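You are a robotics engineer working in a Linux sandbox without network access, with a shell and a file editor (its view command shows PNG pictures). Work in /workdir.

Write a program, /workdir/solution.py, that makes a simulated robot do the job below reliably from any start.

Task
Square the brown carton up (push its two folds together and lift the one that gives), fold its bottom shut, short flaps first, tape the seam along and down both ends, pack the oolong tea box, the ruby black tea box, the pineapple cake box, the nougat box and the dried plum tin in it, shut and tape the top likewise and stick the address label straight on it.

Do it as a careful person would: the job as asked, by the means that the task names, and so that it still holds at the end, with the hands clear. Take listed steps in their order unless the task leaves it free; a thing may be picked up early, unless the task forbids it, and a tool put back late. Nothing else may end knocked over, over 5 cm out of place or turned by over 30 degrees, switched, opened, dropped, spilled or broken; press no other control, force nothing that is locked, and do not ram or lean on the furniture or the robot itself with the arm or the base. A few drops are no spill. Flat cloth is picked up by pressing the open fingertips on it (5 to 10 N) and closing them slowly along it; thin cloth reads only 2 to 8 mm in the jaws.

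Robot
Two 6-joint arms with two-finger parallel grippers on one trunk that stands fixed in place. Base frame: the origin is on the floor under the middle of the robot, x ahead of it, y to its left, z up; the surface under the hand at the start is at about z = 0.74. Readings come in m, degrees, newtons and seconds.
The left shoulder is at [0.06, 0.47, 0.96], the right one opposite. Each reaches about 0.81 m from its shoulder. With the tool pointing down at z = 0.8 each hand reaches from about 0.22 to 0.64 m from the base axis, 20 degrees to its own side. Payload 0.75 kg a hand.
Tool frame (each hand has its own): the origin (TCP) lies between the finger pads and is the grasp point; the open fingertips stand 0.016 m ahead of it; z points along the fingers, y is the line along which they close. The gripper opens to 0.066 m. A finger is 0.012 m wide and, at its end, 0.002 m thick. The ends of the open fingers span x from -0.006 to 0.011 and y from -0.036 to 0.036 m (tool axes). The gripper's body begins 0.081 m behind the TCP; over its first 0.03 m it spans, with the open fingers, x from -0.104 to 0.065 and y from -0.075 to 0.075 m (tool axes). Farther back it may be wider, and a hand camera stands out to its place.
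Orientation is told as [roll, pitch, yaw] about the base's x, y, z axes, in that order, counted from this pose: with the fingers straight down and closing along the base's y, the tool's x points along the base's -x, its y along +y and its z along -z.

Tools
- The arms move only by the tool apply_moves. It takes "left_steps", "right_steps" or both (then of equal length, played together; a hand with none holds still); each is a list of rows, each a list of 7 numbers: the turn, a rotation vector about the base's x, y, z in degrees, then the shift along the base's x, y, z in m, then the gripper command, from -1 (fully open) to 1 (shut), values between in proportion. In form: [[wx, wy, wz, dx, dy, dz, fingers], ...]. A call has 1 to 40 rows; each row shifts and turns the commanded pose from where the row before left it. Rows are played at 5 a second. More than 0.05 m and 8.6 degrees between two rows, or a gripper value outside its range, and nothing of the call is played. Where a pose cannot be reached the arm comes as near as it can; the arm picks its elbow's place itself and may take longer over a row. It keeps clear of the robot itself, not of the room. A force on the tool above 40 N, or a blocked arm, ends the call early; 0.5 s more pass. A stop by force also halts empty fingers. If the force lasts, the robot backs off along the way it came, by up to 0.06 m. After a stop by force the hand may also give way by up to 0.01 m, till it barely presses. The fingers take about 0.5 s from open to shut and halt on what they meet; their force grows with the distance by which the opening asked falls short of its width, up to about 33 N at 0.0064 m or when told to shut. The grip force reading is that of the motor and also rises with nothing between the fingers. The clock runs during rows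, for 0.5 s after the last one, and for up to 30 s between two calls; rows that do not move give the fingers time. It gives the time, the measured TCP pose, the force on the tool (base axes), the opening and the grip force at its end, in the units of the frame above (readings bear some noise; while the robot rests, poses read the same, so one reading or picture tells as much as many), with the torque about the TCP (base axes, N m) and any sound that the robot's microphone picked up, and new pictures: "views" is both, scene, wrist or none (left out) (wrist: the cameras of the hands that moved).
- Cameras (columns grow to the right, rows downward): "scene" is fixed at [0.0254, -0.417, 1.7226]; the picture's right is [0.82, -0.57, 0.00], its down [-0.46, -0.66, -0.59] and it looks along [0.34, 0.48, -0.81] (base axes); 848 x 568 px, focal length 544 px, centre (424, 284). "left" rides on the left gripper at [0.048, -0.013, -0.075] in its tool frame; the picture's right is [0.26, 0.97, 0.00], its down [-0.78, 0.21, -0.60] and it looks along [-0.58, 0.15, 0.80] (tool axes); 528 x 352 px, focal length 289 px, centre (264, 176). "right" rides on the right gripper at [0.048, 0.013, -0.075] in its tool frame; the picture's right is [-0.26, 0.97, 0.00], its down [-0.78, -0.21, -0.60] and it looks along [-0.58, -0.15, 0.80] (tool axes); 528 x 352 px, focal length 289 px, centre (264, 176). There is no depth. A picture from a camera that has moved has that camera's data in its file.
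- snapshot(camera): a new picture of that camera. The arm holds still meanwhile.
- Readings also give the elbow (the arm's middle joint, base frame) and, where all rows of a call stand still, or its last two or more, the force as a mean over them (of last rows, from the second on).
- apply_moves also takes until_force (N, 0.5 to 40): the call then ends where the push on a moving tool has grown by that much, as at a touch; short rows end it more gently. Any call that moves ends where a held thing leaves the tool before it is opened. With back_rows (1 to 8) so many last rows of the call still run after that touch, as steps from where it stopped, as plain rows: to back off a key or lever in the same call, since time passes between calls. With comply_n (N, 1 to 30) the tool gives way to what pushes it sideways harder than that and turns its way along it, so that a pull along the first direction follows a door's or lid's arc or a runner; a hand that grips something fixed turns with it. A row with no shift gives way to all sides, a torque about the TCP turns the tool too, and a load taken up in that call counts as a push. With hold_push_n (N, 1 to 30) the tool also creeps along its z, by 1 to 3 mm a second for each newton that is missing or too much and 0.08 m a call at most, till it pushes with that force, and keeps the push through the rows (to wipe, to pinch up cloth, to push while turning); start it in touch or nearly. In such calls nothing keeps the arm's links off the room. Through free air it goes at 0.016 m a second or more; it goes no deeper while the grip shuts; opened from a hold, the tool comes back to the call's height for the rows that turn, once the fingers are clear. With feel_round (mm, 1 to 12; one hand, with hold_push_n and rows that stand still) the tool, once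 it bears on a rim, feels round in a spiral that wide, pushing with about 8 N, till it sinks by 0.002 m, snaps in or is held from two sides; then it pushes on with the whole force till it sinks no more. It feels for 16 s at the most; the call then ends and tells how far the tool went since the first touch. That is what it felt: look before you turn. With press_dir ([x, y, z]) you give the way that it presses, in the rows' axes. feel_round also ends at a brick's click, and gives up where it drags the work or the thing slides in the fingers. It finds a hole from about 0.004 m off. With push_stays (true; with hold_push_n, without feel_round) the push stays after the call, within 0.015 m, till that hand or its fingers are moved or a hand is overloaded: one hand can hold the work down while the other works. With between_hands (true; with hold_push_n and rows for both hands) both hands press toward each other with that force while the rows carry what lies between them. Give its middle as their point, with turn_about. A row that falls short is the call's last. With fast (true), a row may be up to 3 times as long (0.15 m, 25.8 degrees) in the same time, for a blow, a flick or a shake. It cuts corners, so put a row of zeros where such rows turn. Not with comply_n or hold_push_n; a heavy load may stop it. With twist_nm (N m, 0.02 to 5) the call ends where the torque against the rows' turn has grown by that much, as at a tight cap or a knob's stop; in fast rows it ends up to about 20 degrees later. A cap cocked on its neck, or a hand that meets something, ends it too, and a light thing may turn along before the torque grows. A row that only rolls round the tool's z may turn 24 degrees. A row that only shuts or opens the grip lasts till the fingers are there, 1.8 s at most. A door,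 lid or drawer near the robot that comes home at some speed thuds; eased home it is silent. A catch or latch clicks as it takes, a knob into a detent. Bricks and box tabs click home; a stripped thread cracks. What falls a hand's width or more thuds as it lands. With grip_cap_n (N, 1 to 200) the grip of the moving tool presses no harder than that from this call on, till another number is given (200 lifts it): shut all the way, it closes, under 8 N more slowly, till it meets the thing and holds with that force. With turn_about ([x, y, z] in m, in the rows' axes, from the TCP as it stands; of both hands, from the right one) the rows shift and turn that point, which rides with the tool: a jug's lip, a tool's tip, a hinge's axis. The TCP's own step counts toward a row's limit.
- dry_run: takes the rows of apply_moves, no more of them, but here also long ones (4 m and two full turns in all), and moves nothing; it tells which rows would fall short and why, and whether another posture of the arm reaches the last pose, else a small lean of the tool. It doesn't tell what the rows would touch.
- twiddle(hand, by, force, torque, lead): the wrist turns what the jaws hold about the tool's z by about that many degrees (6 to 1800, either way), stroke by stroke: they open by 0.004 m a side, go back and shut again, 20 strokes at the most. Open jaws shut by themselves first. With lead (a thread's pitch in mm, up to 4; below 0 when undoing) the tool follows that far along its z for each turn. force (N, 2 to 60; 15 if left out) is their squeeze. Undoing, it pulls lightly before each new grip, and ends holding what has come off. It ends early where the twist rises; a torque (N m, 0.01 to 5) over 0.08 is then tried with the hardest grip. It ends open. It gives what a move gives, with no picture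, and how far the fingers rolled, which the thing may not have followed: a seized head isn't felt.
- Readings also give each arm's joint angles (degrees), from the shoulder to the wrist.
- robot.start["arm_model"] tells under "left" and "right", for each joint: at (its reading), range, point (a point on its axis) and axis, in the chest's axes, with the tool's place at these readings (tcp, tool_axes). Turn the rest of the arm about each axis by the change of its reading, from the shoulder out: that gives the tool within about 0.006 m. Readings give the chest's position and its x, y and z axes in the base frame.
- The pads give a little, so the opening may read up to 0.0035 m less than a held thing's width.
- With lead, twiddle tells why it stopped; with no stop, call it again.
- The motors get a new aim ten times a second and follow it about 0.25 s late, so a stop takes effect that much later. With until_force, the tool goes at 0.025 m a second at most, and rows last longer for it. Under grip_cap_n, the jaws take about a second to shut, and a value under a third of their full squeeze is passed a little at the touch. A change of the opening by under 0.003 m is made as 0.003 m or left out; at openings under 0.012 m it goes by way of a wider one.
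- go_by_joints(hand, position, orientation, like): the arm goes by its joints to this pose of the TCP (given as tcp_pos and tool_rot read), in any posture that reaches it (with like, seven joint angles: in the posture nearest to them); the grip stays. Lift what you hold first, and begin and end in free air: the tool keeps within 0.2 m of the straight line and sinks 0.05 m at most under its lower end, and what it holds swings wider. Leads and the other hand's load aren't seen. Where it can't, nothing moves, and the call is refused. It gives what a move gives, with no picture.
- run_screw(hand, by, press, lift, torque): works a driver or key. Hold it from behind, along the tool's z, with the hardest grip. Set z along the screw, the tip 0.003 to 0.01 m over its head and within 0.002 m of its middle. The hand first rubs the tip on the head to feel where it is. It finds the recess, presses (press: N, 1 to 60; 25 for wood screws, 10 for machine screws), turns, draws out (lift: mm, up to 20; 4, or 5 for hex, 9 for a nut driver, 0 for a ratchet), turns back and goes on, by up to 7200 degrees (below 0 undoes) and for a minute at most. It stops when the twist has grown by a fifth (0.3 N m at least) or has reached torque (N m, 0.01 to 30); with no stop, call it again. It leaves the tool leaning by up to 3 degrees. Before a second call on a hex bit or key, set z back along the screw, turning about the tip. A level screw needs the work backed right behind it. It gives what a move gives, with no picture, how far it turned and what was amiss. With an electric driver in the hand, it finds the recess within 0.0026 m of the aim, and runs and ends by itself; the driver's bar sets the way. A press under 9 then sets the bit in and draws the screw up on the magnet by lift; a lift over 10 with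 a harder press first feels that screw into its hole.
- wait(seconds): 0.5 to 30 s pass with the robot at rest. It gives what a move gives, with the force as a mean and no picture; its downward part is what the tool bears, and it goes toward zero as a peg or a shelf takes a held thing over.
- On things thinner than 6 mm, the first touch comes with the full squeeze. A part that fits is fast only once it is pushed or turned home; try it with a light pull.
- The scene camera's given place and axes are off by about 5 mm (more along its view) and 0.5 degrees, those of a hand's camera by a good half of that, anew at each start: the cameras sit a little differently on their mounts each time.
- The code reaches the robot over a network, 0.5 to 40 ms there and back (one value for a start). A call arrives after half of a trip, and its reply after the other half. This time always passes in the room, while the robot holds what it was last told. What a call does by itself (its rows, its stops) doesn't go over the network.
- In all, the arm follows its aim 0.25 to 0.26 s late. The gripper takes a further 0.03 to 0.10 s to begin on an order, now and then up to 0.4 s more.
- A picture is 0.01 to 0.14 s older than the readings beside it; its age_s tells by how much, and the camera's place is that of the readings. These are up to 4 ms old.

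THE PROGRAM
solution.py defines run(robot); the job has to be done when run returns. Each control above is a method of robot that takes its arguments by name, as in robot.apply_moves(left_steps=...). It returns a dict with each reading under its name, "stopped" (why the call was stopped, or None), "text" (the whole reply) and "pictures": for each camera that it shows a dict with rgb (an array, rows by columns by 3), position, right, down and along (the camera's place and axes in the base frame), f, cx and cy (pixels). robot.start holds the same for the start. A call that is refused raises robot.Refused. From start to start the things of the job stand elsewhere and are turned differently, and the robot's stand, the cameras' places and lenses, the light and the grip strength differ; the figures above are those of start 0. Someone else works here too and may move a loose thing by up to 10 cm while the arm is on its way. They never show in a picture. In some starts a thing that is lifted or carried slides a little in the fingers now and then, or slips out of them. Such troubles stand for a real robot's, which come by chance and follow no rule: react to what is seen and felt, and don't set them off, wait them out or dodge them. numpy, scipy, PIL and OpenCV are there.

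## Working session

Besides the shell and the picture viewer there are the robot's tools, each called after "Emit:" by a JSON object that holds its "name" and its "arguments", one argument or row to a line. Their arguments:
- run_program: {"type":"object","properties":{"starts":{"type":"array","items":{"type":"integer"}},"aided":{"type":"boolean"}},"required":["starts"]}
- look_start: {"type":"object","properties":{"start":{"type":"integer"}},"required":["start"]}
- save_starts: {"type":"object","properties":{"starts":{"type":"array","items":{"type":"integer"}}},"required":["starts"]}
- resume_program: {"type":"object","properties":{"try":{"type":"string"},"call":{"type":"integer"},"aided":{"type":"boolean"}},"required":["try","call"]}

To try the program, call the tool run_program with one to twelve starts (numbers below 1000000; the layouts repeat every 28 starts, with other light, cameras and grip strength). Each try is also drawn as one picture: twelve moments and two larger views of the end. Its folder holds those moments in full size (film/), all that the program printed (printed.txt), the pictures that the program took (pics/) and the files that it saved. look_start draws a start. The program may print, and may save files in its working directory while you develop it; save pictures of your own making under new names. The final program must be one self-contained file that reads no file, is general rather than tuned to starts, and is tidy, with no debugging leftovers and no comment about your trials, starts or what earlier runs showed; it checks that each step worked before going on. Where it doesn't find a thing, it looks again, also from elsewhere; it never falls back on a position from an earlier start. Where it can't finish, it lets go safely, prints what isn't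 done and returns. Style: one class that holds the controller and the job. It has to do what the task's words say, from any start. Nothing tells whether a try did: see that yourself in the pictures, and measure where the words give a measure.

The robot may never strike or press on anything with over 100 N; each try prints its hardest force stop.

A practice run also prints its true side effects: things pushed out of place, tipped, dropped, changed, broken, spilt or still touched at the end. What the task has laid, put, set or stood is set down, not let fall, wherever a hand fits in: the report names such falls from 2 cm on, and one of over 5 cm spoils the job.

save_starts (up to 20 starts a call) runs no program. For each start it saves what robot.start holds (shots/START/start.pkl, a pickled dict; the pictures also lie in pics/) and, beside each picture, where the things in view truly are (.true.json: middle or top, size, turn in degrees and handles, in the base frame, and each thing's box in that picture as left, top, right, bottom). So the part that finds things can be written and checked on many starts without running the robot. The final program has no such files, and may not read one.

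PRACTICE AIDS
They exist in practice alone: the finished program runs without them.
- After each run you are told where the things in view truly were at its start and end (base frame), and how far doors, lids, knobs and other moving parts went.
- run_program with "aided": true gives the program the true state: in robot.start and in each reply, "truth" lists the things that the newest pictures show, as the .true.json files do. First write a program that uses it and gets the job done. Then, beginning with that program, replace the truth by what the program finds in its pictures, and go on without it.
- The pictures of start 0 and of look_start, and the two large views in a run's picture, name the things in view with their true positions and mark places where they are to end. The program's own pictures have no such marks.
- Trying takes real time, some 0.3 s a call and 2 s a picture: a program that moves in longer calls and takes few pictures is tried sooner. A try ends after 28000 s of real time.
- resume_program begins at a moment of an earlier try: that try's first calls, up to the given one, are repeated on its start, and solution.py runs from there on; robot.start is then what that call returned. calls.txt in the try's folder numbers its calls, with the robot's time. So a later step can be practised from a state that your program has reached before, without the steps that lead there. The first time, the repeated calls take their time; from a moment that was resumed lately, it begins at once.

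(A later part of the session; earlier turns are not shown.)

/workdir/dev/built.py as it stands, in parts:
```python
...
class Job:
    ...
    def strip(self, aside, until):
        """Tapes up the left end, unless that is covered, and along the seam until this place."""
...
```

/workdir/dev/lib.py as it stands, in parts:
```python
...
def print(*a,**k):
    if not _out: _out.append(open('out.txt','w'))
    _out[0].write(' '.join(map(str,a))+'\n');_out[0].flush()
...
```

```bash
cd /workdir; sed -n '1248,1296p' dev/built.py | grep -n "" | sed -n '14,20p;31,36p' | cut -c1-170; n=$(grep -n "held thing left" runs/106_start142/out.txt | head -1 | cut -d: -f1); sed -n "$((n-22)),\$p" runs/106_start142/out.txt | cut -c1-250 | head -120
```

```text
14:        if not self.gun_used:
15:            self.gun_home, self.gun_used = rest, True
16:        self.load["right"], self.swivel = "tape gun", -3
17:        self.move(right=[self.leaning(rest, bank, 1.6 * bank - 54) for bank in (75, 60, 45, 32)], speed=0.08)
18:        self.move(right=self.leaning(rest, 32, -3, 0.12))
19:        hanging, tilt = self.aim("right"), 24
20:        self.swivel, self.droop, self.slid = -28, -0.8, -0.021 * X
31:            self.push_box_back()
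32:        self.slid[2], self.swivel = 0.011, self.swivel - 3
33:        self.move(right=self.leaning(self.gun_home, 15, self.swivel, 0.08))
34:        self.move(right=[self.leaning(self.gun_home, 15 + 75 * k, self.swivel + (80 - self.swivel) * k, 0.002)
35:                         for k in np.linspace(0, 1, 6)], speed=0.07)
36:        self.jaws(right=0.04)
[142] 251s fold_long_flaps l:(430,138,962) e(0,-1,2) r(0,0,0) F(-1,0,-1) w2 
       Kbf=38 
[145] 254s fold_long_flaps l:(437,198,963) e(0,-1,-2) r(0,0,0) F(4,-1,-2) w40 
[147] 260s fold_long_flaps l:(440,116,990) e(0,1,0) r(0,0,0) F(-4,3,0) w66 
[149] 263s fold_long_flaps l:(386,115,949) e(-1,-1,5) r(-1,-1,0) F(1,-1,7) w66 
       Kbf=71 
[152] 266s fold_long_flaps r:(364,-121,928) e(1,2,0) r(0,0,0) F(4,3,-3) w8 
       carton(304,27,866,-89,90) Kw=88 lw=92 rw=92 
[154] 268s fold_long_flaps 
       Kbf=86 fbf=88 lbf=90 rbf=90 
   fit17 card n2 (386,31,2,95,91,91,92,91) q0.80 sd(0,1,0,0,11,3,2,11)
       Kbf=89 fbf=90 
   fit18 card n2 (386,31,2,95,91,91,92,91) q0.79 sd(0,1,0,0,11,3,2,11)
   gaping False
SAVED folded call 159
   fit19 scarlet n2 (389,-241,4,-1) q0.83 sd(1,1,0,1)
   fit20 scarlet n2 (389,-241,4,-1) q0.83 sd(1,1,0,1)
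[165] 281s approach r:(389,-241,840) e(0,0,0) r(0,0,0) F(2,0,2) w46 
   fit21 scarlet n2 (389,-241,4,-1) q0.72 sd(1,0,0,1)
   fit22 scarlet n2 (389,-241,4,-1) q0.72 sd(1,0,0,1)
[169] 283s descend r:(391,-242,791) e(1,-1,-1) r(0,0,0) F(2,1,2) w46 
[171] 284s descend r:(390,-242,779) e(1,-1,-1) r(0,0,0) F(2,2,4) w46 
  [174] !! stopped in row 5 (right hand): the held thing left the tool; the commanded pose is now the measured one
[174] 288s take_gun r:(411,-244,845) e(0,0,0) r(0,0,0) F(0,-1,1) w0 
# trying again: stopped in row 5 (right hand): the held thing left the tool; the commanded pose is now the measured one
#   line [1727, 1264, 666, 697]
[177] 292s withdraw r:(414,-242,1028) e(3,2,8) r(1,-1,0) F(0,0,-4) w0 
       Kbf=86 fbf=87 
  swing right (36,3,91,-6,75,33)
   fit23 scarlet n2 (391,-243,3,-1) q0.86 sd(1,1,0,1)
       Kbf=84 
   fit24 scarlet n2 (391,-243,3,-1) q0.86 sd(1,1,0,1)
[185] 300s approach r:(390,-243,842) e(-1,0,2) r(0,0,0) F(1,1,2) w46 
       fbf=85 
   fit25 scarlet n2 (392,-243,3,-1) q0.74 sd(1,0,0,1)
   fit26 scarlet n2 (392,-243,3,-1) q0.74 sd(1,0,0,1)
[190] 303s descend r:(393,-243,789) e(1,0,-3) r(0,0,1) F(1,1,1) w46 
       Kbf=82 
[192] 304s descend r:(392,-243,778) e(0,-1,-2) r(0,0,1) F(3,0,2) w46 
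[195] 310s take_gun r:(535,-236,951) e(1,-1,-7) r(0,1,0) F(-6,-4,-4) w22 
[197] 312s take_gun r:(536,-237,1065) e(2,-2,-13) r(-1,1,0) F(0,0,-8) w22 
[199] 314s take_gun r:(536,-234,1066) e(2,1,-12) r(-1,2,0) F(5,4,-3) w22 
       fbf=84 
[201] 318s looks r:(402,-332,1167) e(3,-3,-8) r(-1,0,0) F(1,0,-7) w22 
       Kbf=81 
   fit27 maroon n3 (-25,0,-15,-1,-2) q0.43 sd(0,0,1,0,0)
   fit28 maroon n3 (-25,0,-15,-1,-2) q0.43 sd(0,0,1,0,0)
   in hand (98,-32,219)
       GUN (21,-218,972) phi=46 bank=3 skew=2 | b=-24 p=-1.0 in(102,-35,216)
[207] 322s take_gun r:(535,-233,1068) e(0,2,-11) r(0,1,1) F(-4,-4,-5) w22 
       GUN (278,-294,870) phi=89 bank=34 skew=1 | b=-30 p=-0.6 in(123,-36,201)
[209] 326s looks r:(400,-326,1163) e(4,0,-7) r(-1,0,0) F(0,1,-7) w22 
       GUN (5,-214,965) phi=47 bank=-0 skew=-1 | b=-31 p=-0.8 in(127,-35,204)
   fit29 maroon n3 (-32,1,-16,0,-6) q0.40 sd(0,0,1,0,1)
       GUN (5,-214,965) phi=47 bank=-0 skew=-1 | b=-31 p=-0.8 in(127,-35,204)
   fit30 maroon n3 (-31,0,-16,0,-3) q0.53 sd(0,0,1,0,0)
       GUN (5,-214,965) phi=47 bank=-0 skew=-1 | b=-31 p=-0.8 in(127,-35,204)
   in hand (122,-31,207)
       GUN (5,-214,966) phi=47 bank=-0 skew=-1 | b=-31 p=-0.8 in(127,-35,203)
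[215] 330s hover r:(389,-105,1150) e(3,1,-9) r(-1,0,0) F(-3,-4,-8) w22 
       GUN (-2,-5,944) phi=50 bank=-0 skew=-1 | b=-31 p=-0.9 in(127,-36,204)
  [219] !! heard: rip
[219] 333s roll r:(385,-104,1134) e(-1,-2,20) r(4,-1,-2) F(0,-1,6) w22 
       Kbf=90 fbf=90 GUN (-3,0,931) phi=49 bank=-0 skew=0 | b=-32 p=1.5 in(131,-27,202)
  [221] !! heard: rip
[221] 335s roll r:(382,-145,1122) e(-1,0,18) r(4,0,-2) F(3,3,5) w22 
       GUN (-4,-25,931) phi=44 bank=0 skew=1 | b=-31 p=2.5 in(129,-22,203)
  [223] !! heard: rip
[223] 338s roll r:(384,-227,1086) e(0,-1,14) r(3,0,-2) F(4,3,2) w22 
       GUN (-4,-70,929) phi=33 bank=-0 skew=1 | b=-31 p=3.2 in(128,-19,204)
  [225] !! heard: rip, rip
[225] 342s roll r:(382,-298,1061) e(-2,-2,4) r(-1,-1,0) F(3,2,-2) w22 
       carton(305,30,866,-89,90) GUN (-6,-159,887) phi=38 bank=1 skew=0 | b=-30 p=-3.5 in(125,-47,204)
[227] 345s roll r:(385,-319,1033) e(0,-3,1) r(-1,-1,0) F(0,1,-1) w22 
       GUN (-7,-154,889) phi=29 bank=-0 skew=0 | b=-30 p=-3.8 in(126,-48,203)
[229] 346s tack l:(387,101,987) e(3,-4,19) r(-2,-1,0) F(0,1,-3) w66 
       GUN (-6,-153,891) phi=28 bank=0 skew=1 | b=-30 p=-3.4 in(125,-46,204)
[232] 348s tape_right_end l:(385,180,899) e(4,-1,19) r(-2,-1,0) F(0,0,2) w66 
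       GUN (-8,-152,890) phi=28 bank=-0 skew=0 | b=-30 p=-3.4 in(126,-46,203)
[234] 350s tape_right_end l:(386,153,900) e(4,-4,20) r(-2,-1,1) F(-4,3,1) w66 
       carton(307,20,866,-90,90) GUN (-7,-141,890) phi=28 bank=-0 skew=-1 | b=-30 p=-3.4 in(126,-46,203)
[236] 351s roll r:(384,-304,1031) e(0,-2,1) r(-1,-1,0) F(0,-2,-2) w22 
       GUN (-7,-123,892) phi=27 bank=-0 skew=-1 | b=-30 p=-3.5 in(126,-46,204)
  [238] !! heard: rip
[238] 353s roll r:(384,-295,1029) e(3,-12,-3) r(-3,-2,-1) F(0,-12,0) w23 
       carton(309,23,866,-90,90) GUN (0,-124,882) phi=30 bank=2 skew=1 | b=-30 p=-6.9 in(121,-59,203)
  [240] !! heard: rip
[240] 354s tape_right_end 
       carton(305,23,867,-90,90) GUN (-3,-125,876) phi=31 bank=1 skew=1 | b=-30 p=-7.3 in(122,-61,202)
[242] 355s roll r:(375,-293,1049) e(3,-9,-5) r(-3,-3,0) F(1,-11,-9) w23 
       carton(303,23,886,-90,95) GUN (-13,-133,898) phi=31 bank=2 skew=3 | b=-30 p=-7.2 in(122,-60,202)
[244] 357s roll r:(372,-293,1030) e(2,-9,-1) r(-3,-3,-1) F(1,-11,0) w24 
       carton(299,24,867,-90,90) GUN (-3,-124,879) phi=31 bank=3 skew=-1 | b=-30 p=-7.2 in(123,-60,202)
  [246] !! heard: rip
[246] 359s roll r:(373,-291,1005) e(4,-8,-1) r(-3,-2,0) F(1,-9,-1) w24 
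       carton(299,25,874,-91,90) GUN (-2,-123,855) phi=31 bank=3 skew=-2 | b=-30 p=-7.6 in(123,-62,201)
  [248] !! heard: snap
[248] 363s roll r:(372,-197,1092) e(6,-11,3) r(-2,-2,1) F(-2,-12,-6) w24 
       carton(300,23,866,-90,90) GUN (-2,-130,866) phi=61 bank=3 skew=-3 | b=-31 p=-7.6 in(124,-62,201)
[250] 366s roll r:(374,-272,1064) e(1,-2,1) r(-1,-1,0) F(5,2,-3) w23 
       carton(294,19,866,-91,90) GUN (1,-133,877) phi=43 bank=1 skew=-2 | b=-30 p=-6.6 in(124,-59,202)
[252] 369s tape_right_end 
       GUN (20,-186,979) phi=43 bank=0 skew=-2 | b=-31 p=-3.5 in(131,-46,208)
[254] 370s looks r:(395,-330,1171) e(-1,-4,0) r(-1,0,-1) F(-4,1,-7) w22 
       GUN (21,-184,980) phi=42 bank=0 skew=-1 | b=-30 p=-2.9 in(131,-44,210)
   fit31 maroon n3 (-31,-3,-21,-1,-2) q0.50 sd(0,0,0,0,0)
       GUN (23,-186,980) phi=43 bank=1 skew=-2 | b=-30 p=-3.4 in(129,-45,210)
   fit32 maroon n3 (-31,-3,-21,-1,-2) q0.51 sd(0,0,0,0,0)
       GUN (23,-186,980) phi=43 bank=1 skew=-2 | b=-30 p=-3.4 in(129,-45,210)
   in hand (122,-43,211)
       GUN (23,-186,980) phi=43 bank=1 skew=-2 | b=-30 p=-3.4 in(129,-45,210)
[261] 374s push_box 
       GUN (13,-354,975) phi=46 bank=-0 skew=0 | b=-31 p=-3.1 in(132,-44,208)
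[263] 378s push_box l:(390,2,901) e(4,-2,22) r(-2,-1,0) F(-3,4,1) w66 
       carton(299,-128,866,-92,90) GUN (11,-207,975) phi=47 bank=1 skew=-1 | b=-30 p=-3.4 in(130,-45,209)
[265] 380s push_box l:(391,37,1011) e(5,-3,22) r(-2,-1,0) F(-1,1,-3) w66 
       GUN (11,-207,976) phi=46 bank=1 skew=-2 | b=-30 p=-3.0 in(130,-45,209)
   fit33 card n2 (380,-129,-2,93,90,89,90,91) q0.69 sd(0,0,0,0,3,2,4,6)
       GUN (12,-207,977) phi=46 bank=1 skew=-1 | b=-30 p=-3.1 in(130,-45,210)
   fit34 card n2 (380,-129,-2,93,90,89,90,91) q0.69 sd(0,0,0,0,3,2,3,6)
```

View /workdir/runs/106_start142/film.png

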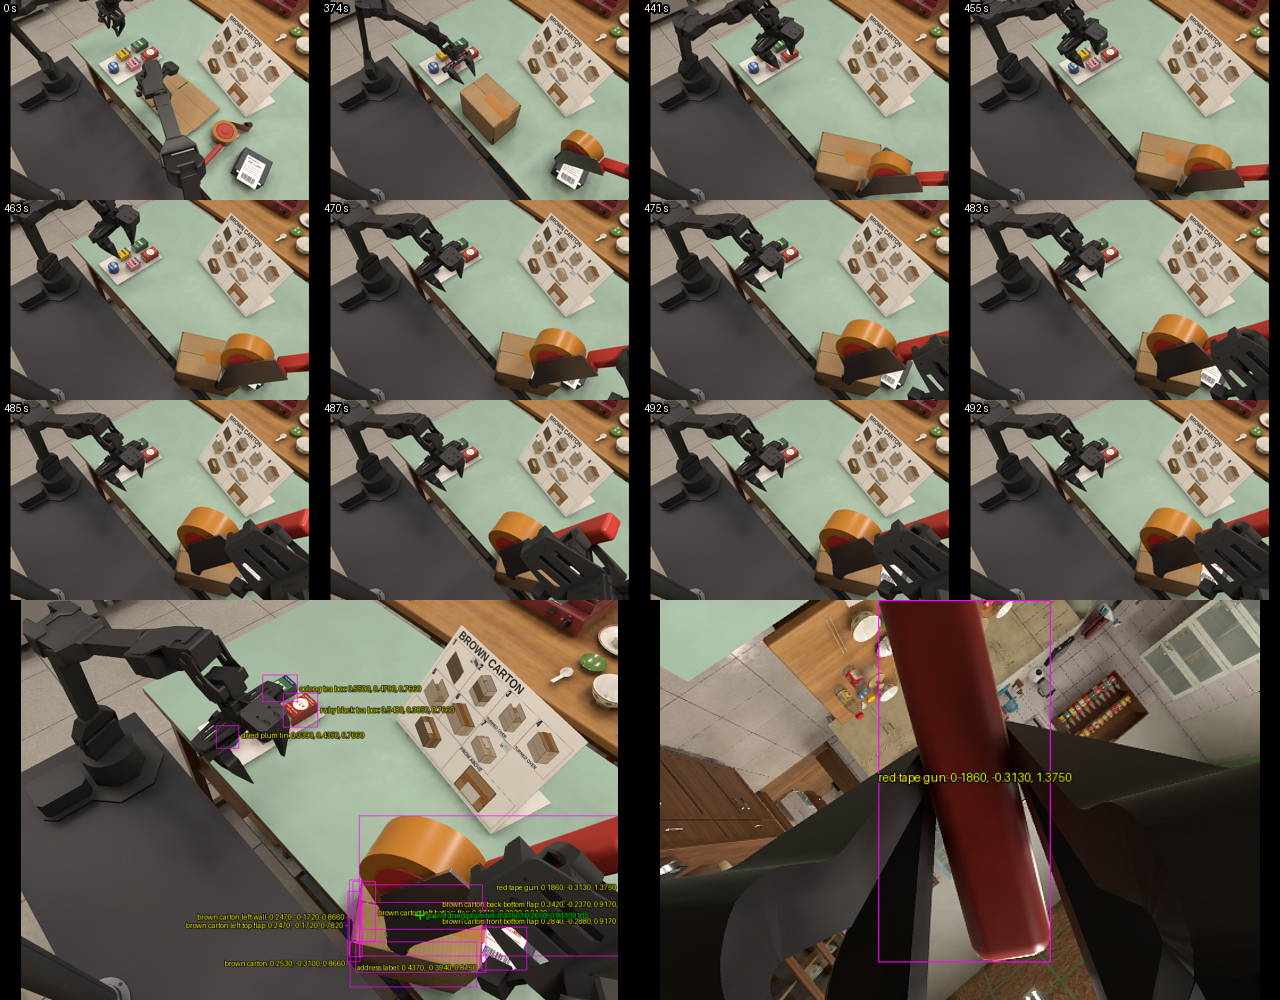

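```bash
cd /workdir; n=$(grep -n "fit34 " runs/106_start142/out.txt | head -1 | cut -d: -f1); sed -n "$((n)),\$p" runs/106_start142/out.txt | grep -v "^ *GUN.*XX" | cut -c1-200 | head -75; sed -n 1,75p src/d_square.py
```

```text
   fit34 card n2 (380,-129,-2,93,90,89,90,91) q0.69 sd(0,0,0,0,3,2,3,6)
       GUN (12,-207,977) phi=46 bank=1 skew=-1 | b=-30 p=-3.1 in(130,-45,210)
[272] 390s strip l:(333,-61,944) e(0,-4,21) r(-1,-2,-2) F(0,-1,2) w20 
       GUN (12,-208,976) phi=47 bank=1 skew=-1 | b=-30 p=-3.4 in(130,-46,210)
[274] 395s hover r:(383,-36,1120) e(0,-4,3) r(1,0,0) F(-3,-6,-8) w22 
       GUN (1,150,876) phi=70 bank=0 skew=0 | b=-31 p=-3.4 in(129,-47,209)
[277] 398s roll r:(382,-33,1123) e(-1,2,1) r(1,0,0) F(-4,-9,-10) w22 
       carton(297,-172,866,-94,90) GUN (-5,127,873) phi=86 bank=-0 skew=-2 | b=-31 p=-2.5 in(129,-44,211)
[279] 399s hover r:(392,-30,1119) e(0,2,-2) r(0,1,0) F(4,9,0) w22 
       GUN (2,202,874) phi=70 bank=0 skew=-2 | b=-30 p=-2.5 in(128,-43,212)
[282] 402s roll r:(390,-39,1131) e(-2,1,5) r(1,-1,0) F(-4,-9,-9) w22 
       carton(297,-174,866,-95,90) GUN (5,129,880) phi=86 bank=1 skew=-4 | b=-30 p=-2.0 in(128,-42,212)
[284] 404s hover r:(375,-30,1120) e(-1,2,-1) r(0,0,0) F(4,8,0) w22 
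       GUN (-19,206,875) phi=70 bank=0 skew=-3 | b=-30 p=-2.5 in(129,-43,211)
[289] 408s roll r:(375,-38,1127) e(-1,1,1) r(1,0,0) F(-3,-8,-9) w22 
       GUN (-11,130,876) phi=85 bank=1 skew=-2 | b=-30 p=-1.5 in(127,-39,213)
[291] 410s hover r:(383,-32,1119) e(0,0,-5) r(0,1,0) F(4,9,-1) w22 
       GUN (-9,206,875) phi=69 bank=0 skew=-2 | b=-30 p=-1.6 in(127,-39,213)
[294] 412s roll r:(381,-40,1133) e(-2,1,4) r(1,0,0) F(-5,-9,-10) w22 
       GUN (-4,130,882) phi=85 bank=1 skew=-2 | b=-30 p=-1.5 in(128,-40,212)
[296] 415s roll r:(382,-66,1155) e(-1,3,0) r(0,0,0) F(4,9,1) w22 
       GUN (-7,135,905) phi=78 bank=0 skew=-1 | b=-30 p=-1.4 in(128,-39,212)
[298] 418s roll r:(380,-105,1154) e(-2,1,0) r(0,0,0) F(4,6,0) w22 
       GUN (-5,141,911) phi=67 bank=1 skew=-3 | b=-29 p=-1.2 in(126,-38,213)
[300] 421s roll r:(376,-158,1130) e(-2,0,0) r(0,0,0) F(3,4,-1) w22 
       GUN (-6,127,902) phi=58 bank=1 skew=-3 | b=-29 p=-1.7 in(126,-39,213)
[302] 424s roll r:(372,-194,1117) e(-1,-1,1) r(0,0,0) F(4,4,-1) w22 
       carton(295,-204,866,-92,90) GUN (0,131,896) phi=54 bank=1 skew=1 | b=-29 p=-1.1 in(126,-38,214)
[304] 426s roll r:(366,-232,1114) e(-3,4,3) r(1,0,0) F(3,5,-2) w22 
       carton(283,-241,871,-84,90) GUN (19,131,900) phi=51 bank=0 skew=8 | b=-31 p=-0.3 in(131,-34,211)
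[306] 428s roll r:(369,-273,1113) e(-4,6,7) r(2,1,-1) F(4,7,0) w22 
       carton(272,-272,881,-75,90) GUN (24,130,916) phi=44 bank=-7 skew=13 | b=-38 p=2.6 in(159,-22,194)
[308] 429s roll r:(369,-318,1105) e(-3,4,5) r(2,1,-1) F(2,4,0) w22 
       carton(259,-338,893,-51,88) GUN (3,131,933) phi=37 bank=-25 skew=18 | b=-63 p=1.0 in(225,-28,114)
[310] 433s strip r:(365,-491,1175) e(-1,0,1) r(-1,-1,0) F(-2,2,-8) w22 
       carton(253,-310,866,-54,90) GUN (-123,-31,999) phi=38 bank=-22 skew=12 | b=-64 p=-1.0 in(226,-37,110)
[312] 434s strip l:(333,-63,1009) e(-1,-6,23) r(-1,-2,-2) F(0,0,-2) w20 
       GUN (-123,-31,1000) phi=37 bank=-22 skew=12 | b=-64 p=-0.9 in(227,-36,110)
   fit35 card n2 (369,-131,-2,90,90,89,90,91) q0.02 sd(4,7,7,3,5,6,6,6)
       GUN (-122,-33,1001) phi=38 bank=-22 skew=12 | b=-64 p=-0.9 in(226,-36,110)
   fit36 card n2 (356,-148,-6,90,91,89,90,91) q0.02 sd(4,4,3,3,4,6,6,6)
       GUN (-122,-33,1001) phi=38 bank=-22 skew=12 | b=-64 p=-0.9 in(226,-36,110)
   fit37 card n2 (372,-138,-14,90,90,89,90,91) q0.02 sd(5,5,3,7,15,15,15,15)
       GUN (-122,-33,1001) phi=38 bank=-22 skew=12 | b=-64 p=-0.9 in(226,-36,110)
   fit38 card n2 (310,-226,18,83,89,89,70,89) q0.12 sd(1,1,1,1,14,15,4,5)
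       GUN (-122,-33,1001) phi=38 bank=-22 skew=12 | b=-64 p=-0.9 in(226,-36,110)
# trying again: the carton is not to be seen
#   line [1727, 1439, 1422, 918, 872]
       GUN (-122,-33,1001) phi=38 bank=-22 skew=12 | b=-64 p=-0.9 in(226,-36,110)
[319] 441s withdraw l:(285,54,1201) e(3,-3,20) r(-2,-2,-1) F(-4,6,-5) w66 
       GUN (-123,-34,1000) phi=38 bank=-22 skew=13 | b=-64 p=-1.3 in(226,-37,111)
  swing left (-62,15,43,0,103,15)
[322] 444s withdraw r:(365,-492,1197) e(-1,-1,2) r(-1,-1,0) F(-2,1,-8) w22 
       GUN (-122,-31,1021) phi=38 bank=-22 skew=13 | b=-64 p=-1.1 in(226,-36,111)
  swing right (-35,-24,101,54,91,-15)
   fit39 card n2 (373,-131,-2,90,90,89,90,91) q0.02 sd(4,7,7,3,5,6,6,6)
       GUN (-124,-29,1024) phi=40 bank=-21 skew=13 | b=-64 p=-1.5 in(225,-37,111)
   fit40 card n2 (338,-143,-4,90,89,89,90,91) q0.03 sd(3,6,2,3,5,6,6,6)
       GUN (-124,-29,1024) phi=40 bank=-21 skew=13 | b=-64 p=-1.5 in(225,-37,111)
   fit41 card n2 (364,-155,-12,90,90,89,87,93) q0.02 sd(4,5,3,6,15,15,8,11)
       GUN (-124,-29,1024) phi=40 bank=-21 skew=13 | b=-64 p=-1.5 in(225,-37,111)
   fit42 card n2 (306,-220,14,87,90,89,90,90) q0.10 sd(1,1,1,1,15,15,15,14)
       GUN (-124,-29,1024) phi=40 bank=-21 skew=13 | b=-64 p=-1.5 in(225,-37,111)
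   fit43 card n3 (377,-131,-1,90,89,89,90,91) q0.01 sd(4,8,7,3,6,6,6,6)
       GUN (-124,-27,1025) phi=40 bank=-21 skew=13 | b=-64 p=-1.0 in(226,-35,110)
   fit44 card n3 (337,-145,-3,90,90,89,90,91) q0.03 sd(1,4,1,3,4,6,6,6)
       GUN (-124,-27,1025) phi=40 bank=-21 skew=13 | b=-64 p=-1.0 in(226,-35,110)
   fit45 card n3 (366,-186,-18,89,90,89,92,90) q0.06 sd(3,7,1,6,15,15,7,12)
       GUN (-124,-27,1025) phi=40 bank=-21 skew=13 | b=-64 p=-1.0 in(226,-35,110)
   fit46 card n3 (306,-220,15,88,90,89,91,77) q0.11 sd(1,1,1,1,15,15,8,4)
       GUN (-124,-27,1025) phi=40 bank=-21 skew=13 | b=-64 p=-1.0 in(226,-35,110)
   fit47 card n3 (399,-155,-53,95,75,89,90,92) q0.11 sd(2,2,1,2,3,30,30,29)
       GUN (-124,-27,1025) phi=40 bank=-21 skew=13 | b=-64 p=-1.0 in(226,-35,110)
   fit48 card n3 (320,-264,36,93,89,88,86,75) q0.55 sd(0,1,0,1,3,2,3,2)
       GUN (-124,-27,1025) phi=40 bank=-21 skew=13 | b=-64 p=-1.0 in(226,-35,110)
    # ------------------------------------------------------------------ the job: finding the things

    def get_ready(self):
        views = self.survey()
        self.calibrate(views)
        middle = vec(0.45, 0.05, TABLE)

        def again(target):
            return itertools.chain([views], self.looks(target))

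        flat = carton(FLAT, [0] * 4, True)
        x, y, yaw = self.locate("carton", again(middle), ["card"], lambda p: moved(lying(*p, FLAT), flat),
                                (0.47, 0.1, 0), (0.12, 0.2, 25))
        self.edge = self.locate("table's edge", again(middle), ["table"],
                                lambda p: [block((p[0], 0.7), (y - 0.5, y + 0.4), (TABLE,))], [x - 0.2], [0.07], least=0.1)[0]
        self.gun_home = self.see_gun(again(vec(x, y - 0.37, TABLE)), placed(x + 0.15, y - 0.42, 0), 0.1)
        self.lane, self.stock, self.feeder = y - HALF_WIDTH, vec(x - 0.01, y + 0.26, BOARD), placed(x - 0.02, y - 0.54, 0, 0.815)
        self.box, self.skew, self.lean = placed(x, y, yaw), FLAT, {}

    def see_lying_carton(self, looks=None, guess=None):
        guess = self.box if guess is None else guess
        x, y, yaw, self.skew = self.locate(
            "carton", looks or self.looks(apply(guess, (0, -0.06, TABLE + 0.03))), ["card"],
            lambda p: moved(lying(*p), carton(p[3], [0] * 4, True)),
            (*guess[:2, 3], yaw_of(guess), self.skew), (0.05, 0.05, 10, 2 if self.skew < 5 else 15),
            least=0.5 if self.skew < 5 else 0.42)
        self.box = placed(x, y, yaw)
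        return self.box

    def see_carton(self, looks=None, loose=12, skew=90):
        """Updates the standing carton's place, skew and upper flaps."""
        x, y = self.box[:2, 3]
        found = self.locate("carton", looks or self.looks(vec(x, y, self.top() - 0.02)), ["card"],
                            lambda p: moved(placed(*p[:3], TABLE), carton(p[3], p[4:], self.legs)),
                            (x, y, yaw_of(self.box), skew, *self.flaps), (0.025, 0.025, 8, loose / 2 if self.legs else 1, *[loose] * 4),
                            least=0.3 if min(self.flaps) < -20 else 0.45)
        self.box, self.skew, self.flaps = placed(*found[:3]), found[3], found[4:]

    def see_gun(self, looks, guess, spread=0.05):
        def rest(x, y, yaw, error=0.0):
            return placed(x, y, yaw, TABLE + 0.029 + error) @ pose(-GRIP)

        found = self.locate("tape gun", looks, ["scarlet"], lambda p: gun(rest(*p), roll=False),
                            (*apply(guess, GRIP)[:2], yaw_of(guess), 0), (spread, spread, 20, 0.004), least=0.5)
        self.height_errors.append(found[3])
        return rest(*found[:3])

    def top(self):
        """The height of the shut flaps' outer face."""
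        return TABLE + WALL + (LEG + 0.002 if self.legs else 0.004)

    # ------------------------------------------------------------------ the job: squaring up

    def drag(self, place):
        """Presses two fingertips on the flat carton and drags it to place."""
        def path(pitch):
            return [box @ tip((0, -HALF_WIDTH, TABLE + 2 * CARD + height), bearing(-90, pitch), -Z, -Z)
                    for box, height in ((self.box, 0.08), (self.box, 0), (place, 0), (place, 0.08))]

        above, on, there, off = path(easiest("left", (55, 45, 36, 28), path))
        self.opening["left"] = OPEN
        self.travel(left=[above, on, there])
        self.move(left=shift(z=0.015) @ on)
        floor = shift(z=self.touch_down(dict(left=on))["left"])
        self.move(left=[self.pressing("left", floor @ T, -9 * Z) for T in (on, there)], speed=0.05)
        self.move(left=off)
        self.box = place

    def shove(self, way):
        """Pushes the opened carton this far away from the robot, by the edge of its back flap."""
        edge = vec(-WALL / 2 - FLAP, -HALF_WIDTH * cos(self.skew), TABLE + 2 * HALF_WIDTH * sin(self.skew) - 0.012)
        path = [shift(x, 0, z) @ self.box @ tip(edge, -Z, -X, X) for x, z in ((-0.02, 0.08), (-0.02, 0), (way, 0), (way - 0.02, 0.08))]
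        self.opening["left"] = OPEN
        self.travel(left=path)
        self.move(left=path[1:], speed=0.05)
```

```bash
cd /workdir; n=$(grep -n "SAVED folded2" runs/106_start153/out.txt | head -1 | cut -d: -f1); sed -n "$((n)),\$p" runs/106_start153/out.txt | python3 -c "
import sys,re
last=''
for l in sys.stdin:
    l=l.rstrip()
    if l.startswith('   fit') or 'in hand' in l: 
        if 'card' in l or 'maroon' in l: print(l[:70])
        continue
    if 'GUN' in l:
        k=re.sub(r' in\(.*','',l.strip())
        if prev.startswith('['): print('      ',k)
    else: print(re.sub(r' r\([^)]*\)','',l)[:110])
    prev=l
" 2>&1 | head -230 | tail -195 | awk '/^       /{printf " %s\n",$0;next}{printf "\n%s",$0}' | grep -v '^$' | sed 's/   */ /g' | cut -c1-190
```

```text
 GUN (3,-130,810) phi=30 bank=-1 skew=6 | b=-31 p=-6.2
 [600] !! heard: rip
[600] 848s roll r:(372,-291,962) e(5,-10,1) F(2,-11,-1) w24 GUN (7,-122,808) phi=31 bank=4 skew=3 | b=-33 p=-7.9
[602] 848s tape_right_end GUN (-4,-120,806) phi=31 bank=4 skew=3 | b=-33 p=-7.5
[604] 850s roll r:(360,-288,980) e(3,-7,-3) F(1,-7,-10) w24 GUN (-9,-121,822) phi=32 bank=6 skew=0 | b=-33 p=-8.7
[606] 852s roll r:(362,-289,961) e(4,-8,1) F(0,-8,0) w25 GUN (-6,-120,805) phi=31 bank=7 skew=-0 | b=-34 p=-8.6
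 [608] !! heard: rip, snap, rip
[608] 854s roll r:(361,-289,935) e(5,-8,0) F(1,-11,1) w25 carton(464,33,792,-87,90) GUN (-14,-124,780) phi=31 bank=7 skew=2 | b=-34 p=-8.8
 [610] !! heard: rip, snap
[610] 856s roll r:(356,-233,989) e(2,-6,-3) F(0,-6,-6) w24 GUN (-23,-125,779) phi=50 bank=4 skew=1 | b=-33 p=-8.9
[612] 858s roll r:(363,-268,992) e(0,-1,1) F(4,3,-4) w24 GUN (-17,-137,799) phi=44 bank=4 skew=2 | b=-33 p=-7.4
[614] 861s tape_right_end carton(464,31,792,-87,90) GUN (-1,-203,902) phi=46 bank=3 skew=2 | b=-33 p=-7.5
[616] 862s looks r:(381,-325,1102) e(-2,-1,3) F(2,2,-6) w24 GUN (-1,-203,903) phi=46 bank=3 skew=2 | b=-33 p=-7.5
 fit80 maroon n3 (-34,-6,-15,0,-7) q0.51 sd(0,0,0,0,1)
 fit81 maroon n3 (-34,-6,-15,0,-7) q0.51 sd(0,0,0,0,1)
[623] 866s push_box GUN (-5,-307,903) phi=47 bank=3 skew=2 | b=-33 p=-7.0
[625] 869s push_box l:(392,60,804) e(-1,1,-2) F(-4,5,2) w66 carton(466,-65,792,-87,90) GUN (-2,-210,904) phi=46 bank=3 skew=2 | b=-33 p=-6.6
[627] 871s push_box l:(391,94,914) e(-1,-1,-2) F(-2,0,-3) w66 GUN (-1,-210,905) phi=46 bank=3 skew=2 | b=-33 p=-6.5
 fit82 card n2 (393,-70,2,89,84,90,83,82) q0.61 sd(0,0,0,0,2,6,2,3)
 fit83 card n2 (393,-70,2,89,84,90,83,82) q0.61 sd(0,0,0,0,2,6,2,3)
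[634] 882s strip l:(343,-6,868) e(1,-5,19) F(-4,6,17) w18 GUN (-1,-210,905) phi=46 bank=3 skew=2 | b=-33 p=-6.6
[636] 887s hover r:(384,30,1050) e(-1,0,6) F(-3,-6,-6) w23 GUN (22,158,804) phi=70 bank=4 skew=3 | b=-29 p=-6.7
[640] 891s roll r:(379,32,1050) e(-6,6,1) F(-4,-6,-7) w23 GUN (10,127,796) phi=78 bank=3 skew=1 | b=-30 p=4.9
[642] 892s hover r:(393,31,1040) e(0,0,-8) F(5,9,-3) w22 GUN (22,175,794) phi=66 bank=2 skew=2 | b=-31 p=-1.6
[645] 896s roll r:(387,28,1061) e(-6,5,8) F(-5,-6,-8) w23 GUN (19,127,806) phi=77 bank=3 skew=1 | b=-31 p=4.9
[647] 897s hover r:(377,30,1048) e(0,0,0) F(3,8,-2) w22 GUN (6,181,802) phi=65 bank=2 skew=2 | b=-31 p=-1.1
[649] 900s roll r:(371,27,1061) e(-6,5,8) F(-5,-6,-8) w23 GUN (4,127,803) phi=77 bank=3 skew=1 | b=-31 p=4.6
[651] 901s hover r:(384,29,1051) e(0,-1,0) F(4,9,-3) w22 GUN (15,181,803) phi=65 bank=2 skew=2 | b=-31 p=-0.9
[653] 903s roll r:(379,26,1064) e(-7,5,8) F(-4,-6,-7) w23 GUN (11,127,804) phi=77 bank=3 skew=1 | b=-31 p=4.7
 [655] !! heard: rip
[655] 906s roll r:(386,-3,1077) e(-4,3,1) F(5,11,-2) w23 GUN (17,128,822) phi=70 bank=3 skew=0 | b=-31 p=5.0
[657] 908s roll r:(388,-41,1077) e(-3,2,1) F(4,9,-3) w22 GUN (18,126,833) phi=62 bank=3 skew=1 | b=-31 p=3.6
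[659] 912s roll r:(384,-88,1055) e(-5,5,3) F(4,12,-4) w23 GUN (13,127,837) phi=49 bank=3 skew=1 | b=-31 p=5.0
 [661] !! heard: rip
[661] 914s roll r:(386,-124,1057) e(-4,5,19) F(1,8,4) w23 GUN (19,111,856) phi=43 bank=3 skew=4 | b=-31 p=5.6
[663] 916s roll r:(385,-172,1054) e(0,0,21) F(3,4,5) w23 GUN (21,67,856) phi=42 bank=4 skew=4 | b=-31 p=5.5
[665] 918s roll r:(382,-215,1048) e(0,0,19) F(3,4,6) w23 GUN (16,30,857) phi=40 bank=4 skew=4 | b=-31 p=5.7
 [667] !! heard: snap
[667] 920s roll r:(382,-257,1042) e(-1,1,18) F(2,3,7) w23 GUN (14,-6,858) phi=38 bank=3 skew=5 | b=-31 p=6.2
 [669] !! heard: rip, snap
[669] 923s strip r:(395,-428,1098) e(-4,-2,0) F(-4,2,-6) w22 GUN (8,-201,892) phi=45 bank=2 skew=2 | b=-32 p=-1.1
[671] 925s strip l:(338,-2,911) e(-3,-1,-2) F(-1,0,-2) w20 GUN (8,-202,892) phi=46 bank=2 skew=2 | b=-32 p=-1.5
 fit84 card n2 (393,-70,2,89,81,90,81,81) q0.57 sd(0,0,0,0,2,6,2,3)
 fit85 card n2 (393,-70,2,89,81,90,81,81) q0.57 sd(0,0,0,0,2,6,2,3)
 taped ####### ##################......... .......
[679] 934s looks r:(394,-429,1097) e(-3,-3,-1) F(4,-3,-3) w22 GUN (9,-203,890) phi=46 bank=2 skew=3 | b=-31 p=-1.4
 fit86 maroon n3 (-31,-1,-26,2,-11) q0.58 sd(1,0,0,0,1)
 fit87 maroon n3 (-31,-1,-26,2,-11) q0.58 sd(1,0,0,0,1)
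[686] 939s push_box GUN (-15,-221,897) phi=47 bank=0 skew=3 | b=-31 p=-1.5
[688] 940s push_box l:(392,50,805) e(-1,1,-1) F(-4,4,2) w66 carton(465,-76,792,-87,90) GUN (-13,-212,897) phi=47 bank=0 skew=3 | b=-31 p=-1.6
[690] 942s push_box l:(393,85,914) e(1,0,-2) F(-1,0,-2) w66 GUN (-15,-212,897) phi=47 bank=0 skew=2 | b=-32 p=-1.5
 fit88 card n2 (393,-79,2,89,80,90,80,81) q0.61 sd(0,0,0,0,2,6,2,3)
 fit89 card n2 (393,-79,2,89,80,90,80,81) q0.60 sd(0,0,0,0,2,6,2,3)
[697] 954s strip l:(342,-15,869) e(1,-4,19) F(-4,7,17) w19 GUN (-14,-212,900) phi=47 bank=0 skew=3 | b=-32 p=-1.3
[699] 958s hover r:(387,-135,1114) e(9,-13,25) F(0,-15,9) w25 GUN (-8,68,885) phi=56 bank=4 skew=-13 | b=-40 p=-10.8
 [704] !! heard: rip
[704] 962s roll r:(367,-110,1040) e(-11,10,-5) F(0,-10,16) w23 GUN (-4,53,856) phi=57 bank=0 skew=5 | b=-27 p=-5.9
 [706] !! heard: rip
[706] 963s roll r:(375,-130,1028) e(-18,18,-17) F(1,5,3) w22 GUN (-2,54,856) phi=49 bank=-2 skew=5 | b=-27 p=1.4
 [708] !! heard: rip, rip
[708] 966s roll r:(387,-199,1020) e(-14,20,-19) F(4,4,2) w22 GUN (8,-6,855) phi=46 bank=-1 skew=4 | b=-26 p=2.5
 [710] !! heard: rip, rip
[710] 968s roll r:(395,-272,1012) e(-9,20,-19) F(5,2,-1) w22 GUN (13,-67,856) phi=41 bank=-1 skew=3 | b=-26 p=3.0
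[712] 971s roll r:(401,-345,1003) e(-6,19,-18) F(0,0,-2) w22 GUN (13,-143,847) phi=42 bank=-3 skew=5 | b=-26 p=-1.4
 [714] !! heard: snap
[714] 974s strip r:(393,-426,1090) e(1,17,-16) F(-3,3,-6) w22 GUN (4,-217,940) phi=40 bank=-2 skew=3 | b=-26 p=-0.9
[716] 975s strip l:(340,-11,911) e(-1,0,-2) F(1,1,-3) w20 GUN (5,-218,940) phi=40 bank=-2 skew=4 | b=-26 p=-0.9
 fit90 card n2 (392,-80,2,89,80,90,80,81) q0.58 sd(0,0,0,0,2,6,2,2)
 fit91 card n2 (392,-79,1,89,80,90,80,81) q0.56 sd(0,0,0,0,2,6,2,3)
 taped ####### #######################.... .......
[724] 984s looks r:(394,-427,1093) e(2,16,-14) F(-4,0,-7) w22 GUN (6,-221,940) phi=41 bank=-2 skew=4 | b=-26 p=-1.5
 fit92 maroon n3 (-29,-2,-21,2,-4) q0.18 sd(1,1,1,0,1)
 fit93 maroon n3 (-23,-2,-21,2,-17) q0.22 sd(1,1,2,0,2)
 fit94 maroon n3 (-33,0,-17,3,-18) q0.27 sd(1,1,1,0,1)
 fit95 maroon n3 (-24,2,-16,4,-22) q0.22 sd(1,0,1,0,1)
[729] 987s looks r:(394,-439,1064) e(1,16,-12) F(0,1,-3) w22 GUN (7,-206,939) phi=29 bank=-3 skew=5 | b=-26 p=-0.8
 fit96 maroon n3 (-29,-2,-21,3,-3) q0.13 sd(1,1,1,0,2)
 fit97 maroon n3 (-24,-2,-19,3,-19) q0.21 sd(1,1,1,0,1)
 fit98 maroon n3 (-34,1,-14,4,-21) q0.27 sd(1,1,1,0,1)
 fit99 maroon n3 (-24,2,-15,4,-22) q0.25 sd(1,1,2,0,1)
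 fit100 maroon n3 (-34,3,-15,3,-21) q0.28 sd(1,1,2,0,1)
 fit101 maroon n3 (-21,1,5,4,-22) q0.23 sd(1,0,1,0,1)
[736] 996s strip l:(341,-15,869) e(0,-4,19) F(-4,8,17) w19 GUN (6,-205,938) phi=29 bank=-3 skew=5 | b=-26 p=-0.7
[738] 999s hover r:(347,-106,1047) e(-14,8,-35) F(-6,-17,0) w24 GUN (-21,49,862) phi=60 bank=1 skew=6 | b=-26 p=-7.5
[743] 1003s roll r:(359,-112,1042) e(-2,0,4) F(0,1,-2) w22 GUN (0,50,860) phi=58 bank=4 skew=7 | b=-28 p=-5.9
[745] 1005s roll r:(361,-140,1039) e(-1,1,1) F(3,5,-4) w22 GUN (-1,23,858) phi=57 bank=4 skew=6 | b=-28 p=-4.6
[747] 1007s roll r:(365,-210,1034) e(-1,1,1) F(4,4,-4) w22 GUN (1,-40,857) phi=54 bank=4 skew=6 | b=-28 p=-3.9
[749] 1010s roll r:(368,-283,1027) e(-1,1,3) F(5,3,-4) w22 GUN (2,-102,857) phi=50 bank=4 skew=6 | b=-28 p=-3.4
 [751] !! heard: rip
[751] 1012s roll r:(368,-356,1017) e(-1,1,2) F(1,0,-2) w22 GUN (-3,-168,852) phi=48 bank=3 skew=7 | b=-28 p=-3.0
 [753] !! heard: snap
[753] 1015s strip r:(380,-433,1101) e(-2,1,1) F(-4,2,-6) w22 GUN (6,-245,938) phi=47 bank=3 skew=7 | b=-28 p=-3.1
[755] 1016s strip l:(337,-12,912) e(-3,-2,0) F(1,0,-2) w20 GUN (6,-246,938) phi=47 bank=3 skew=6 | b=-29 p=-3.1
 fit102 card n2 (393,-80,2,89,80,90,80,81) q0.56 sd(0,0,0,0,2,6,2,2)
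 fit103 card n2 (393,-80,2,89,80,90,80,81) q0.56 sd(0,0,0,0,2,6,2,2)
 taped ####### #######################.... .......
[763] 1025s looks r:(381,-433,1102) e(-3,2,2) F(-5,0,-7) w22 GUN (6,-243,939) phi=47 bank=3 skew=6 | b=-29 p=-2.9
 fit104 maroon n3 (-35,-2,-19,2,-11) q0.26 sd(1,1,2,0,1)
 fit105 maroon n3 (-35,-2,-19,2,-11) q0.27 sd(1,1,2,0,1)
 fit106 maroon n3 (-36,-2,-17,2,-13) q0.35 sd(1,1,1,0,1)
 fit107 maroon n3 (-23,-3,-16,2,-17) q0.35 sd(1,0,1,0,1)
[770] 1032s strip l:(342,-15,869) e(1,-5,19) F(-3,4,16) w18 GUN (9,-242,940) phi=46 bank=4 skew=5 | b=-28 p=-2.5
[772] 1036s hover r:(381,-116,1086) e(-2,0,3) F(-4,-3,-5) w22 GUN (26,75,919) phi=47 bank=5 skew=6 | b=-28 p=-3.5
[775] 1038s roll r:(383,-113,1039) e(0,1,1) F(1,-1,-2) w22 GUN (28,52,859) phi=56 bank=6 skew=5 | b=-28 p=-3.5
[777] 1040s roll r:(384,-141,1036) e(1,2,-2) F(4,4,-3) w22 GUN (27,24,857) phi=56 bank=5 skew=6 | b=-28 p=-2.8
[779] 1042s roll r:(385,-211,1032) e(0,2,-1) F(4,2,-2) w22 GUN (25,-38,858) phi=53 bank=5 skew=6 | b=-29 p=-2.2
[781] 1045s roll r:(388,-285,1026) e(-1,1,2) F(5,2,-2) w22 GUN (25,-104,857) phi=50 bank=5 skew=6 | b=-29 p=-2.5
[783] 1047s roll r:(390,-358,1015) e(-2,0,-1) F(1,1,-2) w22 GUN (22,-168,851) phi=47 bank=4 skew=7 | b=-29 p=-2.0
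[785] 1050s strip r:(389,-438,1097) e(-2,-2,-2) F(-4,2,-6) w22 GUN (14,-249,934) phi=47 bank=3 skew=7 | b=-29 p=-2.0
[787] 1051s strip l:(338,-12,913) e(-3,-1,0) F(0,0,-3) w20 GUN (16,-252,934) phi=47 bank=3 skew=7 | b=-29 p=-2.2
 fit108 card n2 (392,-79,2,89,80,89,79,81) q0.57 sd(0,0,0,0,2,6,2,2)
 fit109 card n2 (392,-79,2,89,80,89,79,81) q0.57 sd(0,0,0,0,2,6,2,2)
 taped ####### #######################.... .......
[795] 1061s hover r:(379,-429,959) e(-3,0,-2) F(0,1,-3) w22 GUN (5,-193,839) phi=28 bank=1 skew=7 | b=-29 p=-1.7
[799] 1066s tape_right_end l:(384,70,808) e(-2,-1,2) F(-3,3,2) w66 GUN (12,-192,842) phi=27 bank=2 skew=8 | b=-29 p=-2.0
[801] 1067s tape_right_end l:(387,47,805) e(-1,2,-1) F(-4,5,2) w66 GUN (9,-189,842) phi=27 bank=2 skew=9 | b=-29 p=-2.0
[803] 1069s roll r:(381,-413,958) e(0,0,-1) F(0,-1,-2) w22 GUN (11,-169,847) phi=25 bank=2 skew=9 | b=-28 p=-1.6
[805] 1071s roll r:(377,-394,959) e(0,0,-2) F(4,-3,-7) w22 carton(464,-78,792,-86,90) GUN (6,-144,854) phi=22 bank=1 skew=9 | b=-29 p=-1.8
[807] 1074s tape_right_end GUN (10,-23,856) phi=22 bank=1 skew=11 | b=-28 p=-1.8
[809] 1076s roll r:(366,-273,980) e(0,1,-3) F(1,0,-8) w22 GUN (8,-23,873) phi=22 bank=1 skew=11 | b=-29 p=-1.7
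[811] 1077s roll r:(365,-272,960) e(-1,2,0) F(0,0,0) w22 GUN (7,-21,855) phi=22 bank=1 skew=11 | b=-29 p=-2.0
 [813] !! heard: rip
[813] 1079s roll r:(368,-272,940) e(1,2,5) F(0,-1,4) w22
```

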